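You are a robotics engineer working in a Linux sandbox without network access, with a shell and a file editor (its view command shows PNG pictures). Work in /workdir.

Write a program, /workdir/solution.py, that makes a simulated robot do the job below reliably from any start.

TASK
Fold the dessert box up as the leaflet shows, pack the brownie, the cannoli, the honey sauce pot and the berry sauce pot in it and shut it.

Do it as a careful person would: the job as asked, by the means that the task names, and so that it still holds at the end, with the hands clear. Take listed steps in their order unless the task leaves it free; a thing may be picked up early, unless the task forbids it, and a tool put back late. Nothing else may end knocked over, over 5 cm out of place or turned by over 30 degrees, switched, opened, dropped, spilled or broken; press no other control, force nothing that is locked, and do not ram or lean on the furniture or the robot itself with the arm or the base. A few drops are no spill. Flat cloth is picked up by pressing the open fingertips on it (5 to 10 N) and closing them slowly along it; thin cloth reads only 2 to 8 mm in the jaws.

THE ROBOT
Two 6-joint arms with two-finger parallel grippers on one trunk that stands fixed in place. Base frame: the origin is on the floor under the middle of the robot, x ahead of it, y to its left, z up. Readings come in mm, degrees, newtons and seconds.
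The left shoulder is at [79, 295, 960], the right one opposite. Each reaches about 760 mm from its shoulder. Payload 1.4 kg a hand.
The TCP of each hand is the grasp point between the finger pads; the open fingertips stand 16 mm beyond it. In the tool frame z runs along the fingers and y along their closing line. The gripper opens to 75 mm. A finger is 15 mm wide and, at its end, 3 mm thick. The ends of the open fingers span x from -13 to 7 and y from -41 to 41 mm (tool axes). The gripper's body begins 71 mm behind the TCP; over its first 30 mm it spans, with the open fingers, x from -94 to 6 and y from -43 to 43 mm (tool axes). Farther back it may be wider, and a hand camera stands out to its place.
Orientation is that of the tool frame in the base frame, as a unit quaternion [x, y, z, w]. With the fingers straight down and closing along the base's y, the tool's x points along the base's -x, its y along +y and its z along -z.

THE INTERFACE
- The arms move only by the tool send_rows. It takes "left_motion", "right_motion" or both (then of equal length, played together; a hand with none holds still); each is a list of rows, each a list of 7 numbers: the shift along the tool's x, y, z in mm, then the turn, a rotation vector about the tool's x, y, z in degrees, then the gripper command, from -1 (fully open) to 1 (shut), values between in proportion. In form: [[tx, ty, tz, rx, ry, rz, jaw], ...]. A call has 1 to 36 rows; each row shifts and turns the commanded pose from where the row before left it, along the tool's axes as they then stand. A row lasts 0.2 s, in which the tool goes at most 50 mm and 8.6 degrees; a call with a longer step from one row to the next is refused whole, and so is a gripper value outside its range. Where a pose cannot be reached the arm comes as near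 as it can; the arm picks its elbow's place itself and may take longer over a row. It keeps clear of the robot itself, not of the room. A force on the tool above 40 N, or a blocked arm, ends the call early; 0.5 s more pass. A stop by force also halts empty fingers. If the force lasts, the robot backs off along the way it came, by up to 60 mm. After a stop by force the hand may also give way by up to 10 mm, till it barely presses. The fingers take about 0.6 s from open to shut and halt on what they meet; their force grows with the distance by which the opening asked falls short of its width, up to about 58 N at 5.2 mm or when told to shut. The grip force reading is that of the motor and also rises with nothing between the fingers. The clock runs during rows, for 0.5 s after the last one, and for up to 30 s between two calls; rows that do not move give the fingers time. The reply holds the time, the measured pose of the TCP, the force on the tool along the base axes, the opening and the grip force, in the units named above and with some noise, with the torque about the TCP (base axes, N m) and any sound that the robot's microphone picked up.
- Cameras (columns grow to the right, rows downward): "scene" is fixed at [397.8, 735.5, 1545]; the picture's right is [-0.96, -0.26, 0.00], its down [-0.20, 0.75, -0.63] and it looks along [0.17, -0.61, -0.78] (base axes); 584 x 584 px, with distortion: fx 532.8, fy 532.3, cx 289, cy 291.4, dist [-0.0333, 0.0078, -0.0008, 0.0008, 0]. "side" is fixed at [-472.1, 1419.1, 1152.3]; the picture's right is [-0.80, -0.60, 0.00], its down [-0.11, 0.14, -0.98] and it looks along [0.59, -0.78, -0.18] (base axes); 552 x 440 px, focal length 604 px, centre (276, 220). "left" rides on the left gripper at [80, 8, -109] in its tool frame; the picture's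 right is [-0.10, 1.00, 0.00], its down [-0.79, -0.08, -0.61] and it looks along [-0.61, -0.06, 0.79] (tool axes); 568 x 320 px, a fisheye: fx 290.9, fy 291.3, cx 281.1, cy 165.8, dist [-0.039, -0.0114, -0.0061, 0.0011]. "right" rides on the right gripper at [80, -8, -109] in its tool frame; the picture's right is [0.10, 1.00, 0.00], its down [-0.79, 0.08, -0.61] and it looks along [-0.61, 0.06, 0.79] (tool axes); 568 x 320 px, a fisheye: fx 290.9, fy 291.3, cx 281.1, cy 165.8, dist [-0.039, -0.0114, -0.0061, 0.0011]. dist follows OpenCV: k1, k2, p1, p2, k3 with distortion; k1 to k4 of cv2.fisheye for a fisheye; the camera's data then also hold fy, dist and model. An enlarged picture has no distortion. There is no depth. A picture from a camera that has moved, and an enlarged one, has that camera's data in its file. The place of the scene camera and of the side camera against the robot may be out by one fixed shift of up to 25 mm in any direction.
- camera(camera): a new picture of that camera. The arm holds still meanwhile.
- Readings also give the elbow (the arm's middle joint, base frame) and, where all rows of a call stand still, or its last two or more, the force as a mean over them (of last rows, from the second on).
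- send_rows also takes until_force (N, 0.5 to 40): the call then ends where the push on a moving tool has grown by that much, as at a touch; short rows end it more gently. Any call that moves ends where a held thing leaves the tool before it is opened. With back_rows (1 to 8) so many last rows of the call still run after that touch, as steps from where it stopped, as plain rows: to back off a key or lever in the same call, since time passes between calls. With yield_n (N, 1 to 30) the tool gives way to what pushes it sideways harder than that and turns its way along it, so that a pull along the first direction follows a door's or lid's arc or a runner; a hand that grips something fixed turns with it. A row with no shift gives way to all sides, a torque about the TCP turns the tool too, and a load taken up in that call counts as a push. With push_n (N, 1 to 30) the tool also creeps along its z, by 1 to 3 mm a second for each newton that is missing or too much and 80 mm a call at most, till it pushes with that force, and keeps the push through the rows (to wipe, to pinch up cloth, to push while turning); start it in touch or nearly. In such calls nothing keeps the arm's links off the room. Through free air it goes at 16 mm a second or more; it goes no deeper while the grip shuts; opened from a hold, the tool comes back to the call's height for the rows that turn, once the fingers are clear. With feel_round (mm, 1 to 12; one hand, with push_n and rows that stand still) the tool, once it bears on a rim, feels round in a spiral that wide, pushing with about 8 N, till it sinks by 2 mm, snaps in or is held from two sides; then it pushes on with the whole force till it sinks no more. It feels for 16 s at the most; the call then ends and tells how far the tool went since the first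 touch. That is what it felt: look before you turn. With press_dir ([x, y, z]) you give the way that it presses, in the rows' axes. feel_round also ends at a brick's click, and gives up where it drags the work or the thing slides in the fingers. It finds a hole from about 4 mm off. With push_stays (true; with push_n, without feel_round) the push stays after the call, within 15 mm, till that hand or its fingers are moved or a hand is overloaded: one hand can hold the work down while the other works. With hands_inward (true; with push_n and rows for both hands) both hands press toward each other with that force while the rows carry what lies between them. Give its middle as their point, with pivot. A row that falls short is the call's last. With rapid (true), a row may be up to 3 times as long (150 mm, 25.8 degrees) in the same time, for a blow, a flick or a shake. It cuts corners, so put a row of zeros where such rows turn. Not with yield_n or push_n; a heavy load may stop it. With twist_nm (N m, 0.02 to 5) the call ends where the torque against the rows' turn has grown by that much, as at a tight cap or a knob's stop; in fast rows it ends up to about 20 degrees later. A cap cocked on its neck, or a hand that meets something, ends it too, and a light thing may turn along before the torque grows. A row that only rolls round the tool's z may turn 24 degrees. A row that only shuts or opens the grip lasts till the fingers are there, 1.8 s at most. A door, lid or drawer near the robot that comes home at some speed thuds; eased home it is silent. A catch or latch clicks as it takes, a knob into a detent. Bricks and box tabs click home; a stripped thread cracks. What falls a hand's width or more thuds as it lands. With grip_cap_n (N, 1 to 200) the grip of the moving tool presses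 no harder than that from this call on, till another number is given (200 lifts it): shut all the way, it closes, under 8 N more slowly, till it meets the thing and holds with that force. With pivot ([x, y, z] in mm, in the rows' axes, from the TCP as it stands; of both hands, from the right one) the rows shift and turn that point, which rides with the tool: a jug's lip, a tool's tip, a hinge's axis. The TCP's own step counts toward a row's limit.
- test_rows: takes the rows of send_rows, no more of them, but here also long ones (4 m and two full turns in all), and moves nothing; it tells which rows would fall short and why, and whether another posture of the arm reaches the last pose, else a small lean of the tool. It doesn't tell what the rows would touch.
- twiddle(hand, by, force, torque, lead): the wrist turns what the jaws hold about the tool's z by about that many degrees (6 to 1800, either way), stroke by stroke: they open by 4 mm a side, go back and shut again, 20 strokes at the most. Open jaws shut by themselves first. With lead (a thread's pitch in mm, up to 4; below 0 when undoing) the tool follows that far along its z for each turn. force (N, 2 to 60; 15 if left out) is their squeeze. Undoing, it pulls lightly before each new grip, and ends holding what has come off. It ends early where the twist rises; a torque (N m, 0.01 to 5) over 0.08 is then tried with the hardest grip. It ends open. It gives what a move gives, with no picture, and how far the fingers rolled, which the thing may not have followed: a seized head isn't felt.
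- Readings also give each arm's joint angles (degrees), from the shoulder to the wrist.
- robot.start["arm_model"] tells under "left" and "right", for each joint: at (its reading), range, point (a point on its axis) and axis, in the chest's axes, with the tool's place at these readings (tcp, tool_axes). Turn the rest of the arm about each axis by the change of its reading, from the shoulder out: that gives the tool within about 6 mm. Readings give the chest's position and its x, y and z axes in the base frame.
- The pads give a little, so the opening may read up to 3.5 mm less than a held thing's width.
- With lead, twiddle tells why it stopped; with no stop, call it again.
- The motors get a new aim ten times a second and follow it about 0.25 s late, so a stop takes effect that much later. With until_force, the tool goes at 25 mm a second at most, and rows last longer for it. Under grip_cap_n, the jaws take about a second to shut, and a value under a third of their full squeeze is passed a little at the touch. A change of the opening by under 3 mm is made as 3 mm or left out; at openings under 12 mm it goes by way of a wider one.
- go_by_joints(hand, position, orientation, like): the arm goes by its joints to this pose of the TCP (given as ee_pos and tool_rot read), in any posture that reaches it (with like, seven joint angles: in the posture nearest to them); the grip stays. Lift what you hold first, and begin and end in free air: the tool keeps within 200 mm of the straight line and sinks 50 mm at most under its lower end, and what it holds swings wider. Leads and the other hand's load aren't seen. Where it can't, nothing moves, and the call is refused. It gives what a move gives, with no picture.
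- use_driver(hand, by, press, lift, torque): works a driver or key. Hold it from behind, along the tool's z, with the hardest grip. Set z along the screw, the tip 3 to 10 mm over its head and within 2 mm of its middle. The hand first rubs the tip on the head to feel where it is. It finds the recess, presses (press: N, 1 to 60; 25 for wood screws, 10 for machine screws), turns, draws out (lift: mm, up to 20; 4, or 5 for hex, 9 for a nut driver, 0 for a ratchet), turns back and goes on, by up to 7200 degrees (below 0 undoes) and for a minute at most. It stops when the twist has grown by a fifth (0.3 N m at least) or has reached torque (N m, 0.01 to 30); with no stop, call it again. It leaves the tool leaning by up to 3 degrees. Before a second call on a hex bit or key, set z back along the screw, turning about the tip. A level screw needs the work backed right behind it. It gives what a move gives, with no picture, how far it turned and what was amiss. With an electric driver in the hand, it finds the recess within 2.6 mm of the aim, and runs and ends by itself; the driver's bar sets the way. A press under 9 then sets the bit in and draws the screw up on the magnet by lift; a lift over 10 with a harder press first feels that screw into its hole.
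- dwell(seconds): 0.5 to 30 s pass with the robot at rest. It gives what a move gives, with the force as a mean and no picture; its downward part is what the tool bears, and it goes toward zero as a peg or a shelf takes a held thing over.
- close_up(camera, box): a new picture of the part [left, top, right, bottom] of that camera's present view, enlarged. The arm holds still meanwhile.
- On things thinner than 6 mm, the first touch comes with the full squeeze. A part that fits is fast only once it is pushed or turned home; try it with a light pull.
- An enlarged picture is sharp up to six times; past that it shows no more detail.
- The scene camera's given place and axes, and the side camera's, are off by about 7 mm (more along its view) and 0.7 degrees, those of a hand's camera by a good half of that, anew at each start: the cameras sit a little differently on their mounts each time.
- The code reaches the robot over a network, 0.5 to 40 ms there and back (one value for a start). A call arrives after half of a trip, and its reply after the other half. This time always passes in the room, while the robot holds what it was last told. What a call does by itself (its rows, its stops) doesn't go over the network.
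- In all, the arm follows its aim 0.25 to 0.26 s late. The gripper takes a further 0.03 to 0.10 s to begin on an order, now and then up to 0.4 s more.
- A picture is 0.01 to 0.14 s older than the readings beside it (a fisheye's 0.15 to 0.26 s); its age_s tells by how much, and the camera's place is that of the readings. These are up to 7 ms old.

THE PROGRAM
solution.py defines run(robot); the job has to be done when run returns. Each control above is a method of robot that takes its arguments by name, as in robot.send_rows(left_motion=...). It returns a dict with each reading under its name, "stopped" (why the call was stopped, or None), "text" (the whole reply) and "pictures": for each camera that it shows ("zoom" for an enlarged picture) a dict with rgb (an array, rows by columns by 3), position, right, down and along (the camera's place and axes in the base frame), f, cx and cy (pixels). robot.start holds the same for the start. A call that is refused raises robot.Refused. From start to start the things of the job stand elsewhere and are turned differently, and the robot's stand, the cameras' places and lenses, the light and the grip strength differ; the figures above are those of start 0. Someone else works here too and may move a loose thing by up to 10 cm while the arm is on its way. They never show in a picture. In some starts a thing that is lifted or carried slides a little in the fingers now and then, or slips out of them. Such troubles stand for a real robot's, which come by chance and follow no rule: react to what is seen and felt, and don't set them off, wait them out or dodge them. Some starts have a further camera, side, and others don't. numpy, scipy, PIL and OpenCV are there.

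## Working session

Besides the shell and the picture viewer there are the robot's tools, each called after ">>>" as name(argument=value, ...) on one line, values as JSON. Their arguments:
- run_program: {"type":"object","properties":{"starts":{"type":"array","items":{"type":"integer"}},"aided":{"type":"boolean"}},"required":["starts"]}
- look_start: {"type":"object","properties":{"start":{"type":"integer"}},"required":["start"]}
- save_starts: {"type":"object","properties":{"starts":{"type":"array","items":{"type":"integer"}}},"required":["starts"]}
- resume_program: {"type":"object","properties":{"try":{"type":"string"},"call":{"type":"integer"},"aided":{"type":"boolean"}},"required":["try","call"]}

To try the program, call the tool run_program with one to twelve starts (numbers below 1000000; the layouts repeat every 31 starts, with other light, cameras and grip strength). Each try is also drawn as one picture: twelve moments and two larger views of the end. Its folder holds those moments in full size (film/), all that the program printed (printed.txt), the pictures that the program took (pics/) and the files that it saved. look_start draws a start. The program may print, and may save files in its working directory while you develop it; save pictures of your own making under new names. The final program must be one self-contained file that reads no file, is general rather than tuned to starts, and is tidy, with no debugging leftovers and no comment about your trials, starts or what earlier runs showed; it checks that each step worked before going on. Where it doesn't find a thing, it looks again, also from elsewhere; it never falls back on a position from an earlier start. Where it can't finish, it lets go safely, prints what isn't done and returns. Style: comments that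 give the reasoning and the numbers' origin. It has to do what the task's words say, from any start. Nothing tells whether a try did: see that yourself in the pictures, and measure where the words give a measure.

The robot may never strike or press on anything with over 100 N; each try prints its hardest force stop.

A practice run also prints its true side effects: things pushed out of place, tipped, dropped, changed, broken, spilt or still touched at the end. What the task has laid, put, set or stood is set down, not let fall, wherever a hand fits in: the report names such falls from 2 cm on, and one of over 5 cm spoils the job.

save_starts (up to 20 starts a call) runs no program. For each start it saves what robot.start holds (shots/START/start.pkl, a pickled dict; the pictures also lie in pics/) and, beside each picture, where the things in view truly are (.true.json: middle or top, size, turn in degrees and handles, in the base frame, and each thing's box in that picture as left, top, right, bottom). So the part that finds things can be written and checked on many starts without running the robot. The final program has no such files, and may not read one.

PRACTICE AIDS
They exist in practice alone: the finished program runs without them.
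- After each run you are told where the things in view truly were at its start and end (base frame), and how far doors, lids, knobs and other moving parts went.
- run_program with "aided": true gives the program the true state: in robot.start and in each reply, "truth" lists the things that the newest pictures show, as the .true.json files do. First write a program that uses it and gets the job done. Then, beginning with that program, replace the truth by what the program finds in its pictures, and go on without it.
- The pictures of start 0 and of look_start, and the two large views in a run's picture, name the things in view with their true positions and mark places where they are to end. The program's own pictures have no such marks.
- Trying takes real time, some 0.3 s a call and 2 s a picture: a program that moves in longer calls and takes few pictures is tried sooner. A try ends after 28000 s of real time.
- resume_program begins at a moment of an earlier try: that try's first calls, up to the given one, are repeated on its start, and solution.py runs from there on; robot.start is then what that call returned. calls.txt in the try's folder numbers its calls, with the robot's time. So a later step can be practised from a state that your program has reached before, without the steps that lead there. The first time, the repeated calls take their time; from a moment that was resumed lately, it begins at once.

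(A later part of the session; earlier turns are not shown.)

```bash
cd /workdir; cat dev/c1_flat.py dev/c2_box.py dev/c3_plan.py dev/dbg.py dev/x_tools.py
```

```text
# ---------------------------------------------------------------- the flat blank

# Box frame: origin on the table under the middle of the floor, x towards the lid, y to the left.
# Left half of the cut outline in mm, measured in enlarged pictures; only the stretches with
# bare table beside them.
RIM = [[(-129.5, 11), (-129.5, 101)], [(-127.7, 103), (-126.5, 135.6), (-112.4, 160.8), (-70.3, 160.8)],
       [(-61.4, 171.3), (-59.4, 239.4), (-47.5, 239.4)], [(-18.8, 239.4), (18.8, 239.4)],
       [(47.5, 239.4), (59.4, 239.4), (61.4, 171.3)],
       [(70.3, 160.8), (112.4, 160.8), (126.5, 135.6), (127.7, 107)],
       [(139.6, 111.9), (151.5, 125.7), (168.3, 138.6), (185.1, 148), (226.7, 148), (249, 94)],
       [(256.4, 88.1), (292, 88.1)], [(314.8, 65.3), (314.8, 0)]]


def rim_points(step=6):
    """Points along the outline on the card's upper face, and the outward direction at each."""
    points, normals = [], []
    for line in RIM:
        for a, b in zip(np.array(line[:-1]), np.array(line[1:])):
            n, t = max(1, int(np.linalg.norm(b - a) / step)), unit(b - a)
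            for i in range(n):
                x, y = a + (b - a) * (i + 0.5) / n
                points += [(x, y, CARD), (x, -y, CARD)]
                normals += [(-t[1], t[0], 0), (-t[1], -t[0], 0)]
    return np.array(points), np.array(normals)


class Place:
    """Where the box stands on the table."""

    def __init__(self, x, y, yaw):
        self.xya = np.array([x, y, yaw], float)
        self.p, self.R = np.array([x, y, TABLE]), rot(Z, yaw)

    def __call__(self, points):
        return np.asarray(points, float) @ self.R.T + self.p

    def local(self, points):
        return (np.asarray(points, float) - self.p) @ self.R


def find_rim(view, points, normals, reach):
    """Look across each model point for the step from pale card to the bluer table."""
    pixels = view.project(points)
    along = view.project(points + cross(normals, Z)) - pixels
    across = along[:, ::-1] * [-1, 1] / np.linalg.norm(along, axis=1)[:, None]
    across *= np.sign((across * (view.project(points + normals) - pixels)).sum(1))[:, None]
    s = np.arange(-reach - 2, reach + 2.01, 0.5)
    colour = view.colours(pixels[:, None] + across[:, None] * s[:, None])
    inner, outer = colour[:, :-8], colour[:, 8:]
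    tint = lambda c: np.log((c[..., 2] + 5) / (c[..., 0] + 5))
    step = (colour[:, 2:-6, 0] - colour[:, 6:-2, 0]) * (
        (inner.min(-1) > 70) & (tint(inner) < 0.2) & (tint(outer) > np.maximum(tint(inner) + 0.12, 0.05)))
    i, k = np.arange(len(points)), np.clip(step.argmax(1), 1, step.shape[1] - 2)
    a, b, c = step[i, k - 1], step[i, k], step[i, k + 1]
    fine = np.where((a > 0) & (c > 0), 0.25 * (a - c) / (a - 2 * b + c - 1e-6), 0)
    found = pixels + across * (s[4:-4][k] + np.clip(fine, -0.5, 0.5))[:, None]
    return found, across, (b > 15) & view.inside(pixels, 4)


def fit_camera(view, box, reaches=(25, 16, 8, 4, 3), doubt=(10, 4)):
    """Move the camera till the blank's outline lies on the picture; keeps the points that agree."""
    points, normals = rim_points()
    points, normals = box(points), normals @ box.R.T
    p0, R0, x = view.p, view.R, np.zeros(6)
    for reach in reaches:
        found, across, ok = find_rim(view, points, normals, reach)

        def misses(x):
            pixels = view.project(points[ok], (p0 + x[:3], turn(x[3:]) @ R0))
            return np.r_[((pixels - found[ok]) * across[ok]).sum(1), x / np.repeat(doubt, 3)]
        fit = least_squares(misses, x, loss='cauchy', f_scale=max(0.5, reach / 5))
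        x = fit.x
        view.p, view.R = p0 + x[:3], turn(x[3:]) @ R0
    seen = ok.sum()
    ok[ok] = np.abs(fit.fun[:-6]) < 1
    view.rim = points[ok], found[ok], across[ok]
    return ok.sum() > max(40, 0.8 * seen)


def calibrate(arm, views):
    """Find the arm's errors from its pictures of the blank."""
    def misses(errors):
        out = [errors / ERRORS]
        for view in views:
            points, found, across = view.rim
            miss = ((view.project(points, camera_place(view, errors)) - found) * across).sum(1)
            out.append(miss * np.sqrt(12 / len(miss)))     # play in the joints: a picture is worth 12 points
        return np.concatenate(out)
    fit = least_squares(misses, arm.errors, x_scale=ERRORS)
    arm.errors = fit.x
    return np.sqrt((fit.fun[len(ERRORS):] ** 2).sum() / 12 / len(views))


def parked(arm):
    """A pose out of the other arm's way and out of the view of the box."""
    side = np.sign(arm.points[0, 1])
    return np.array([270, side * 430, TABLE + 200]), rot(Z, side * 20) @ DOWN


def survey(rig, arm, box, count=6):
    """Look at the blank in postures as unlike as can be, and calibrate the arm by these pictures."""
    rng = np.random.default_rng(0)
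    heading = np.degrees(np.arctan2(*(box.p - arm.points[0])[1::-1]))
    options = []
    for _ in range(150):
        R = rot(Z, heading) @ turn([rng.uniform(-30, 30), rng.uniform(-40, 15), 0]) @ rot(Z, rng.uniform(-85, 85)) @ DOWN
        sight = R @ [-0.61, 0, 0.79]     # the hand camera's line of sight
        camera = box([rng.uniform(-40, 80), rng.uniform(-100, 100), 0]) - sight * rng.uniform(260, 330)
        p = camera - R @ [80, 0, -109 - TIP]
        if p[2] < TABLE + 90 or camera[2] < TABLE + 130 or not 230 < p[0] < box.p[0] + 120 or sight[2] > -0.55:
            continue
        q = arm.solve(p, R, arm.goal)
        if q is not None and arm.room(q) > 8:
            options.append(q)
    chosen = [min(options, key=lambda q: np.abs(q - arm.goal).max())]
    while len(chosen) < count:
        chosen.append(max(options, key=lambda q: min(np.linalg.norm((q - c) * [1, 1, 1, 1, 1, 0.6]) for c in chosen)))
    views = []
    while chosen:
        q = chosen.pop(int(np.argmin([np.abs(q - arm.goal).max() for q in chosen])))
        rig.swing(arm, [q], wait=2)
        view = rig.look(arm)
        if fit_camera(view, box, (25, 16, 8, 4, 3) if len(views) < 2 else (10, 5, 3)):
            views.append(view)
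            miss = calibrate(arm, views)
    print(arm.name, len(views), round(miss, 2), arm.errors)
    rig.swing(arm, [arm.solve(*parked(arm), arm.goal)])
    arm.views = views


# ---------------------------------------------------------------- the box as it is folded

SIDES = {'left': 1, 'right': -1}


def mirrored(half):
    return half + [(x, -y) for x, y in half[::-1]]


# Each panel: its parent, a point of its crease, the way it lies from there, its outline when flat.
PANELS = {'floor': (None, None, None, mirrored([(-64, 103), (64, 103)])),
          'front': ('floor', (-64, 0), -X, mirrored([(-129.5, 100), (-64, 100)])),
          'back': ('floor', (64, 0), X, mirrored([(64, 100), (128, 100)])),
          'lid': ('back', (128, 0), X, mirrored([(128, 92.5), (254, 92.5)])),
          'flap': ('lid', (254, 0), X, mirrored([(254, 88), (292, 88), (314.8, 65.3)]))}
for name, s in SIDES.items():
    ear = [(68, 100), (70.3, 160.8), (112.4, 160.8), (126.5, 135.6), (127.7, 100)]
    for key, parent, crease, outline in (
            ('front ear', 'front', 100, [(-x, y) for x, y in ear]), ('back ear', 'back', 100, ear),
            ('outer', 'floor', 103, [(-66, 103), (-66, 168), (66, 168), (66, 103)]),
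            ('top', name + ' outer', 168, [(-62, 168), (-62, 175), (62, 175), (62, 168)]),
            ('inner', name + ' top', 175, [(-61.4, 175), (-59.4, 239.4), (59.4, 239.4), (61.4, 175)]),
            ('wing', 'lid', 92, [(133, 92), (139.6, 111.9), (151.5, 125.7), (185.1, 148), (226.7, 148), (249, 92)])):
        PANELS[name + ' ' + key] = parent, (0, s * crease), s * Y, [(x, s * y) for x, y in outline]


class Box(Place):
    """The box: its place and the angle of each crease (0 flat, 90 folded)."""

    def __init__(self, x, y, yaw, angles=None):
        super().__init__(x, y, yaw)
        self.angles = dict(angles or dict.fromkeys(PANELS, 0.0))

    def folded(self, angles):
        return Box(*self.xya, {**self.angles, **angles})

    def frame(self, name):
        """Turn and shift that take a point of the flat blank to its place on this panel."""
        parent, crease, outward, _ = PANELS[name]
        if parent is None:
            return self.R, self.p
        R, t = self.frame(parent)
        crease, fold = np.array([*crease, CARD / 2]), rot(cross(outward, Z), self.angles[name])
        return R @ fold, t + R @ (crease - fold @ crease)

    def on(self, name, point):
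        R, t = self.frame(name)
        return np.asarray(point, float) @ R.T + t

    def pose(self, point, R, gap, finger=None, force=(0, 0, 0), jaw=None):
        """A step of a path, from the box frame: the point is that of the fingertip that lies
        towards `finger` (else the middle), which presses with `force`."""
        point, force = np.asarray(point, float), np.asarray(force, float)
        offset = np.zeros(3) if finger is None else R[:, 1] * np.sign(R[:, 1] @ finger) * gap / 2
        return (self(point - offset), self.R @ R, gap if jaw is None else jaw,
                np.r_[self.R @ force, self.R @ cross(offset, force)])

    def tip(self, arm, finger=None):
        """Where that fingertip is read to be, in the box frame."""
        p, R = arm.pose()
        side = 0 if finger is None else np.sign(R[:, 1] @ self.R @ finger)
        return self.local(p + side * R[:, 1] * arm.width / 2)

    def distance(self, points, names):
        """Distance of each point from the nearest of these panels."""
        best = np.full(len(points), np.inf)
        for name in names:
            R, t = self.frame(name)
            flat, a = (points - t) @ R, np.array(PANELS[name][3], float)
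            edge, to = np.roll(a, -1, 0) - a, flat[:, None, :2] - a
            along = np.clip((to * edge).sum(2) / (edge * edge).sum(1), 0, 1)
            beside = np.linalg.norm(to - along[..., None] * edge, axis=2).min(1)
            side = edge[:, 0] * to[..., 1] - edge[:, 1] * to[..., 0]
            beside[(side >= 0).all(1) | (side <= 0).all(1)] = 0
            best = np.minimum(best, np.hypot(beside, flat[:, 2] - CARD / 2) - CARD / 2)
        return best


# ---------------------------------------------------------------- planning

ARM_GAP = 22     # the robot's own check between the arms is this much wider than my balls at worst
NO_FORCE = np.zeros(6)


class Sweep:
    """All the balls of an arm along its way, given as (joint readings, gap, force) steps."""

    def __init__(self, arm, steps):
        def balls(poses):
            each = [arm_balls(arm, *pose) for pose in poses]
            return np.vstack([b[0] for b in each]), np.concatenate([b[1] for b in each])
        real = [step[:2] for step in steps]
        aimed = [(q + arm.lead(q, force), gap) for q, gap, force in steps if force.any()]
        self.centres, self.radii = balls(real)
        self.claimed = balls(real + aimed) if aimed else (self.centres, self.radii)     # the robot checks the aims
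        self.room = min(arm.room(q) for q, _ in real + aimed)

    def to_arm(self, other):
        (a, r), (b, s) = self.claimed, other.claimed
        return (cdist(a, b) - r[:, None] - s).min() - ARM_GAP

    def to_box(self, boxes, panels=PANELS, thicker=0):
        """Clearance from these panels; balls up to radius `thicker` (the fingers' ends) may touch."""
        use = self.radii > thicker
        return min((box.distance(self.centres[use], panels) - self.radii[use]).min() for box in boxes)

    def to_room(self, above=0):
        """Clearance of the hand's body from the table, and of all from the robot's shelf."""
        x, _, z = self.centres.T
        shelf = np.hypot(np.maximum(x - 160, 0), np.maximum(np.abs(z - 832) - 33, 0)) - 12
        table = np.where((self.radii > 9) | (above > 0), z - TABLE - above, np.inf)
        return (np.minimum(shelf, table) - self.radii).min()


def resting(arm):
    return Sweep(arm, [(arm.goal, arm.gap, arm.force)])


def reach(arm, p, R):
    """Joint readings for a pose, or None."""
    away = p - arm.points[0]
    for roll in (50, -50):
        seed = np.array([0, 30, 85, 60, 90, roll], float)
        seed[0] = arm.at[0] + np.sign(arm.axes[0, 2]) * (azimuth(away) - azimuth(arm.points[3] - arm.points[0]))
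        q = arm.solve(p, R, seed)
        if q is not None:
            return q


def follow(arm, path):
    """Steps (joint readings, gap) at the poses of a path, or None where one is out of reach."""
    steps = []
    for p, R, gap, *force in path:
        q = arm.solve(p, R, steps[-1][0]) if steps else reach(arm, p, R)
        if q is None:
            return None
        steps.append((q, max(gap, 0), force[0] if force else NO_FORCE))
    return steps


def travel(rig, arm, pose, box, gap=None):
    """Bring a hand through free air to a pose, round the box and the other arm."""
    gap = (pose[2] if len(pose) > 2 else arm.gap) if gap is None else gap
    q, idle = reach(arm, *pose[:2]), rig.other(arm)
    if q is None:
        raise Failed('the %s arm does not reach %s' % (arm.name, np.round(pose[0])))
    if not idle.force.any() and Sweep(arm, [(q, gap, NO_FORCE)]).to_arm(resting(idle)) < 10:
        park(rig, idle, box)
    other = resting(idle)
    if arm.lost:
        rig.regain(arm)

    def clearance(line):
        sweep = Sweep(arm, [(v, g, NO_FORCE) for v in line for g in {arm.gap, gap}])
        return min(sweep.to_arm(other) + 15, sweep.to_box([box]), sweep.to_room(20) + 10)
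    nodes = [arm.goal, q, reach(arm, *parked(arm))]
    for end in nodes[:2]:
        p, R = arm.true(end)[:2]
        home = unit((arm.points[0] - p) * [1, 1, 0])
        side = Y * np.sign(arm.points[0, 1])
        for shift in (-70 * R[:, 2], 70 * Z, 150 * Z, 100 * Z + 90 * home, 190 * Z + 90 * home, 100 * Z + 130 * side):
            nodes.append(arm.solve(p + shift, R, end))
    nodes = [n for n in nodes if n is not None]
    slack = [min(25, clearance([n])) for n in nodes]
    length = cdist(*[np.array(nodes) * [8, 7, 5, 3, 3, 2]] * 2)     # roughly mm at the hand
    cost, checked = length + 30, set()
    while True:     # shortest route; its legs are looked at only when they are wanted
        before = dijkstra(cost, indices=1, return_predecessors=True)[1]
        route = [0]
        while route[-1] != 1:
            route.append(before[route[-1]])
        legs = [leg for leg in zip(route, route[1:]) if leg not in checked]
        if not legs:
            break
        for i, j in legs:
            t = np.linspace(0, 1, int(length[i, j] / 25) + 3)[1:-1]
            wanted = np.interp(t, [0, 0.3, 0.7, 1], [slack[i] if i < 2 else 25, 22, 22, slack[j] if j < 2 else 25])
            line = nodes[i] + t[:, None] * (nodes[j] - nodes[i])
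            short = max(min(w, 22) - 3 - clearance([v]) for w, v in zip(wanted, line))
            cost[i, j] = cost[j, i] = length[i, j] + 30 + 100 * max(short, 0)
            checked |= {(i, j), (j, i)}
    rig.swing(arm, [nodes[i] for i in route[1:]], gap)


def park(rig, arm, box):
    if np.linalg.norm(arm.true(arm.goal)[0] - parked(arm)[0]) > 5:
        travel(rig, arm, parked(arm), box)


def leaning(towards, tilt, roll):
    """Tool orientation whose fingers point down and by `tilt` to this azimuth; unrolled, the
    camera is on the side that the fingers point away from."""
    return rot(Z, towards) @ rot(Y, -tilt) @ rot(Z, roll) @ DOWN


def plan_hold(arm, box, points, work, boxes):
    """The best way to press on the floor, at one of these points, clear of the other arm's work."""
    best = -np.inf, None, None
    for rank, point in enumerate(points):
        point = np.array([*point, CARD])
        heading = azimuth(box(point) - arm.points[0]) - box.xya[2]
        for tilt, aside, roll in product((15, 28, 40), (0, -35, 35), (0, -45, 45, -90, 90)):
            R = leaning(heading + aside, tilt, roll)
            q = reach(arm, *box.pose(point, R, 0)[:2])
            if q is None:
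                continue
            sweep = Sweep(arm, [(q, 0, NO_FORCE)])
            price = 1.5 * rank + tilt / 20 + abs(aside) / 35
            score = min(25, 2 * (sweep.room - 6), sweep.to_room())
            if score - price > best[0]:
                score = min(score, sweep.to_arm(work))
            if score - price > best[0]:
                score = min(score, sweep.to_box(boxes, list(PANELS)[1:], 4) + 10)
            if score - price > best[0] and arm.solve(box(point + [0, 0, 50]), box.R @ R, q) is not None:
                best = score - price, point, R
    return best


def hold(rig, arm, box, point, R, force=20):
    """Press the floor on the table with the shut fingers."""
    travel(rig, arm, box.pose(point + 45 * Z, R, 0), box)
    rig.move({arm: [box.pose(point + 14 * Z, R, 0)]}, 120)
    point = point - 0.8 * (box.tip(arm) - point) * [1, 1, 0]     # make up for what the soft joints missed
    press = force * unit(0.4 * R[:, 2] - 0.6 * Z)     # partly along the fingers, as the wrist is weak across them
    rig.move({arm: [box.pose(point, R, 0), box.pose(point, R, 0, None, press)]}, 70)


def lift_off(rig, arm, height=45):
    p, R = arm.true(arm.goal)[:2]
    rig.move({arm: [(p, R), (p + height * Z, R)]}, 200)


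import pickle, os, time, glob
np.set_printoptions(precision=1, suppress=True, linewidth=200)
SH={'front wall':'F','back wall':'B','right front ear':'rfe','left front ear':'lfe','right back ear':'rbe','left back ear':'lbe','right outer wall':'rO','left outer wall':'lO','right wall top':'rT','left wall top':'lT','right inner wall':'rI','left inner wall':'lI','lid':'lid','tuck flap':'tuck','right lid wing':'rw','left lid wing':'lw'}
LONG={'F':'front','B':'back','lid':'lid','tuck':'flap'}
for n in ('left','right'): LONG.update({n[0]+k:n+' '+v for k,v in dict(fe='front ear',be='back ear',O='outer',T='top',I='inner',w='wing').items()})
def angles(r): return {SH.get(t['name'][12:],t['name']):t['now'] for t in r.get('truth',[]) if 'now' in t}
def truth(r,thr=0.8,only=None):
    b=[t for t in r.get('truth',[]) if t['name']=='dessert box']
    if not b: return ''
    t=b[0]
    global _LB; cur='box(%d,%d,%d,y%d,t%s) '%(*t['centre'],t['yaw']+90,t['tilt']); out='' if cur==globals().get('_LB') and only else cur; _LB=cur
    return out+' '.join('%s=%.0f'%kv for kv in sorted(angles(r).items()) if abs(kv[1])>thr and (only is None or kv[0] in only))
def montage(ims,name,cols=3,size=440):
    ims=[cv2.resize(i,(size,int(size*i.shape[0]/i.shape[1])),interpolation=cv2.INTER_AREA) for i in ims]
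    H=max(i.shape[0] for i in ims); ims=[np.pad(i,((0,H-i.shape[0]),(0,0),(0,0))) for i in ims]
    for k,i in enumerate(ims): cv2.putText(i,str(k),(4,20),0,0.7,(255,255,0),2)
    cols=min(cols,len(ims))
    while len(ims)%cols: ims.append(np.zeros_like(ims[0]))
    cv2.imwrite(name+'.png',np.vstack([np.hstack(ims[i:i+cols]) for i in range(0,len(ims),cols)])[:,:,::-1])
def dzoom(robot,view,cam,pt,half):
    u=view.project(np.array([pt],float))[0]; h=half*view.f[0]/np.linalg.norm(np.array(pt)-view.p); H,W=view.rgb.shape[:2]
    r=robot.close_up(camera=cam,box=[float(max(0,u[0]-h)),float(max(0,u[1]-h)),float(min(W,u[0]+h)),float(min(H,u[1]+h))])
    return r['pictures']['zoom']
def startno():
    import re
    return int(re.findall(r'start(\d+)',os.getcwd())[-1])
class Count:
    def __init__(s,robot): s.r=robot; s.n=0; s.start=robot.start; s.Refused=robot.Refused
    def __getattr__(s,k):
        f=getattr(s.r,k)
        def g(**kw): s.n+=1; s.last=f(**kw); return s.last
        return g
LAB=None
class Lab:
    """stages with checkpoints; truth stands in for vision"""
    def __init__(s,robot):
        global LAB; LAB=s
        s.robot=robot=Count(robot); s.ims=[]; s.done=None; s.only=None
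        t=robot.start.get('time_s',0)
        if t>0.01:
            fs=sorted(glob.glob('/workdir/dev/ck/%d_*.pkl'%startno()),key=os.path.getmtime)
            fs=[f for f in fs if abs(float(f.split('_')[-1][:-4])-t)<0.6]
            ck=pickle.load(open(fs[-1],'rb')); s.start=ck['start']; cur=robot.start; robot.start=s.start; s.g=Rig(robot); s.g.reply=cur
            for a in s.g.arms: a.__dict__.update(ck[a.name]); a.read(cur)
            s.box=Box(*ck['xya'],ck['angles']); s.done=ck['done']; robot.n=ck['n']; s.mem=ck['mem']
        else:
            s.start=robot.start; s.g=Rig(robot); s.box=Box(0,0,0); s.sense(); s.mem={}
            cal='/workdir/dev/cal%d.pkl'%startno()
            s.g.move({a:[parked(a)] for a in s.g.arms},240)
            if os.path.exists(cal):
                for a in s.g.arms: a.errors=pickle.load(open(cal,'rb'))[a.name]
            else:
                for a in s.g.arms[::-1]: survey(s.g,a,s.box)
                pickle.dump({a.name:a.errors for a in s.g.arms},open(cal,'wb'))
        s.cams={c:View(s.start['pictures'][c]) for c in ('scene','side') if c in s.start['pictures']}
    def sense(s):
        r=s.g.reply; b=[t for t in r['truth'] if t['name']=='dessert box'][0]
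        s.box=Box(b['centre'][0],b['centre'][1],b['yaw']+90,{**s.box.angles,**{LONG[k]:v for k,v in angles(r).items()}})
        return s.box
    def mark(s,name):
        os.makedirs('/workdir/dev/ck',exist_ok=True); t=s.g.reply['time_s']
        if 'left_ee_pos' not in s.robot.last: s.g.reply=s.robot.dwell(seconds=0.5); t=s.g.reply['time_s']
        ck=dict(start=s.start,xya=s.box.xya,angles=s.box.angles,done=name,n=s.robot.n,mem=s.mem,**{a.name:{k:v for k,v in a.__dict__.items() if k!='views'} for a in s.g.arms})
        pickle.dump(ck,open('/workdir/dev/ck/%d_%s_%.1f.pkl'%(startno(),name,t),'wb')); print('## %s: call %d t %.1f'%(name,s.robot.n,t),truth(s.g.reply))
    def play(s,*stages):
        names=[f.__name__ for f in stages]
        for f in stages[names.index(s.done)+1 if s.done else 0:]:
            f(s); s.mark(f.__name__)
    def go(s,arm,path,tag=None,speed=150,finger=None,**kw):
        s.g.move({arm:path},speed,**kw)
        if tag is not None: s.rep(arm,tag,finger)
    def rep(s,arm,tag='',finger=None):
        r=s.g.reply
        print('%.0f'%r['time_s'],tag,arm.name[0],s.box.tip(arm,finger).round(),'F',(arm.felt@s.box.R).round(),'w',arm.width,truth(r,only=s.only))
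    def shot(s,p,half=150,cam='side'):
        if cam not in s.cams: cam='scene'
        s.ims.append(dzoom(s.robot,s.cams[cam],cam,s.box(p),half)['rgb']); montage(s.ims,'m')
LOG=[]; STRICT=True
def note(g):
    r=g.reply; LOG.append(dict(r={k:v for k,v in r.items() if k not in('pictures',)},aim={a.name:a.aim for a in g.arms},goal={a.name:a.goal for a in g.arms},force={a.name:a.force for a in g.arms})); pickle.dump(LOG,open('log.pkl','wb'))
    extra=[x for x in r['text'].split('\n') if not x.startswith(('left_','right_','chest','time_s','left joints','right joints','left_mean','right_mean','stops so far'))]
    if extra: print('  !!',r['time_s'],*extra)
    if STRICT and ('out of reach' in r['text'] or (r.get('stopped') and 'left the tool' not in r['stopped'])): raise SystemExit('stop')
def trace(arm,extra):
    L=LAB; print('%.0f'%L.g.reply['time_s'],'  push',L.box.tip(arm,getattr(L,'finger',None)).round(),'w%.0f'%arm.width,'e',((arm.pose()[0]-arm.true(arm.goal)[0])@L.box.R).round(),'f',(arm.force[:3]@L.box.R).round(),truth(L.g.reply,only=L.only))
def held(L,worker,path,boxes,points,H=20,first=True):
    g=L.g; holder=g.other(worker); steps=follow(worker,path); assert steps,'worker unreachable'
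    work=Sweep(worker,steps); t=time.time(); sc,pt,R=plan_hold(holder,L.box,points,work,boxes)
    print('hold',round(sc),pt,(R[:,2]*100).round(),(R[:,0]*100).round(),'work room',round(work.room),round(work.to_room()),'t',round(time.time()-t,1))
    if sc<-15: raise Failed('no hold')
    hold(g,holder,L.box,pt,R,H); L.rep(holder,'hold')
    if first: travel(g,worker,path[0],L.box)
def pick(arm,paths,other=None,boxes=None,panels=None,floor=-30):
    best=-np.inf,None
    for k,(price,path) in enumerate(paths):
        if 20-price<=best[0]: continue
        steps=follow(arm,path)
        if steps:
            sw=Sweep(arm,steps); parts=[2*(sw.room-6),sw.to_room()-5,sw.to_arm(other) if other else 99,sw.to_box(boxes,panels,4)+10 if boxes else 99]; sc=min(20,*parts)-price
            if sc>best[0]: best=sc,k,np.round(parts)
    print('pick',*best); assert best[1] is not None and best[0]>floor,'unreachable'
    return best[1]
def tool(out,tilt,side=1,aside=0,along=0):
    """fingers point inward (against out) by tilt, closing in that plane"""
    ax=cross(Z,out); return rot(Z,aside)@rot(ax,tilt)@rot(out,along)@axes(-Z,side*ax)
def real(): return 'FAKE' not in globals()
def carry(L,arm,to,y=40):
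    g=L.g; b=L.box; lean=b.angles['front']-90
    def path(R,b): 
        pt=np.array([-64,y,1.4])+rot(Y,lean)@[0,0,25]
        return [b.pose(pt-70*R[:,2],R,36),b.pose(pt,R,36)]+[Box(*(b.xya+t*(np.array(to)-b.xya))).pose(pt,R,3,jaw=0) for t in np.linspace(0,1,9)]
    opts=[(abs(a)/10,tool(-X,-lean,s,0,a)) for s in (1,-1) for a in (0,-15,15,-30,30)]
    R=opts[pick(arm,[(c,path(R,b)) for c,R in opts])][1]; P=path(R,b)
    park(g,g.other(arm),b); travel(g,arm,P[0],b); g.move({arm:P[1:2]},120); g.move({arm:P[2:3]},60,grip_cap_n=30,wait=3); L.rep(arm,'pinch')
    L.go(arm,P[3:],'drag',90,wait=1); p=P[-1][0]; R=P[-1][1]
    g.move({arm:[(p-2*R[:,2],R,36),(p-4*R[:,2],R,36),(p-6*R[:,2],R,36),(p-75*R[:,2],R,36)]},150); L.box=Box(*to,b.angles); L.sense()
def grip_pose(b,o,angle,r=30,gap=3,jaw=0,force=(0,0,0),T=None):
    """pinch of the front wall; T=(hinge point, rotation) tips the whole box"""
    k,along,y=o; W=rot(Y,angle-90); R=W@rot(X,along)@tool(-X,0,k)
    p=np.array([-64,y,1.4])+W@[0,0,30]-(r-30)*R[:,2]
    if T is not None: p,R=T[0]+T[1]@(p-T[0]),T[1]@R
    return b.pose(p,R,gap,None,force,jaw)
def grab(L,h,o):
    g=L.g; b=L.box; F=b.angles['front']
    travel(g,h,grip_pose(b,o,F,95,36,36),b); g.move({h:[grip_pose(b,o,F,30,36,36)]},120); g.move({h:[grip_pose(b,o,F)]},60,grip_cap_n=200,wait=3); L.rep(h,'pinch')
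def let_go(L,arm,gap=36,back=70):
    g=L.g; p,R=arm.true(arm.goal)[:2]; z=R[:,2]
    g.move({arm:[(p-z,R,gap),(p-2*z,R,gap),(p-3*z,R,gap),(p-4*z,R,gap),(p-back*z,R,gap)]},150)
```

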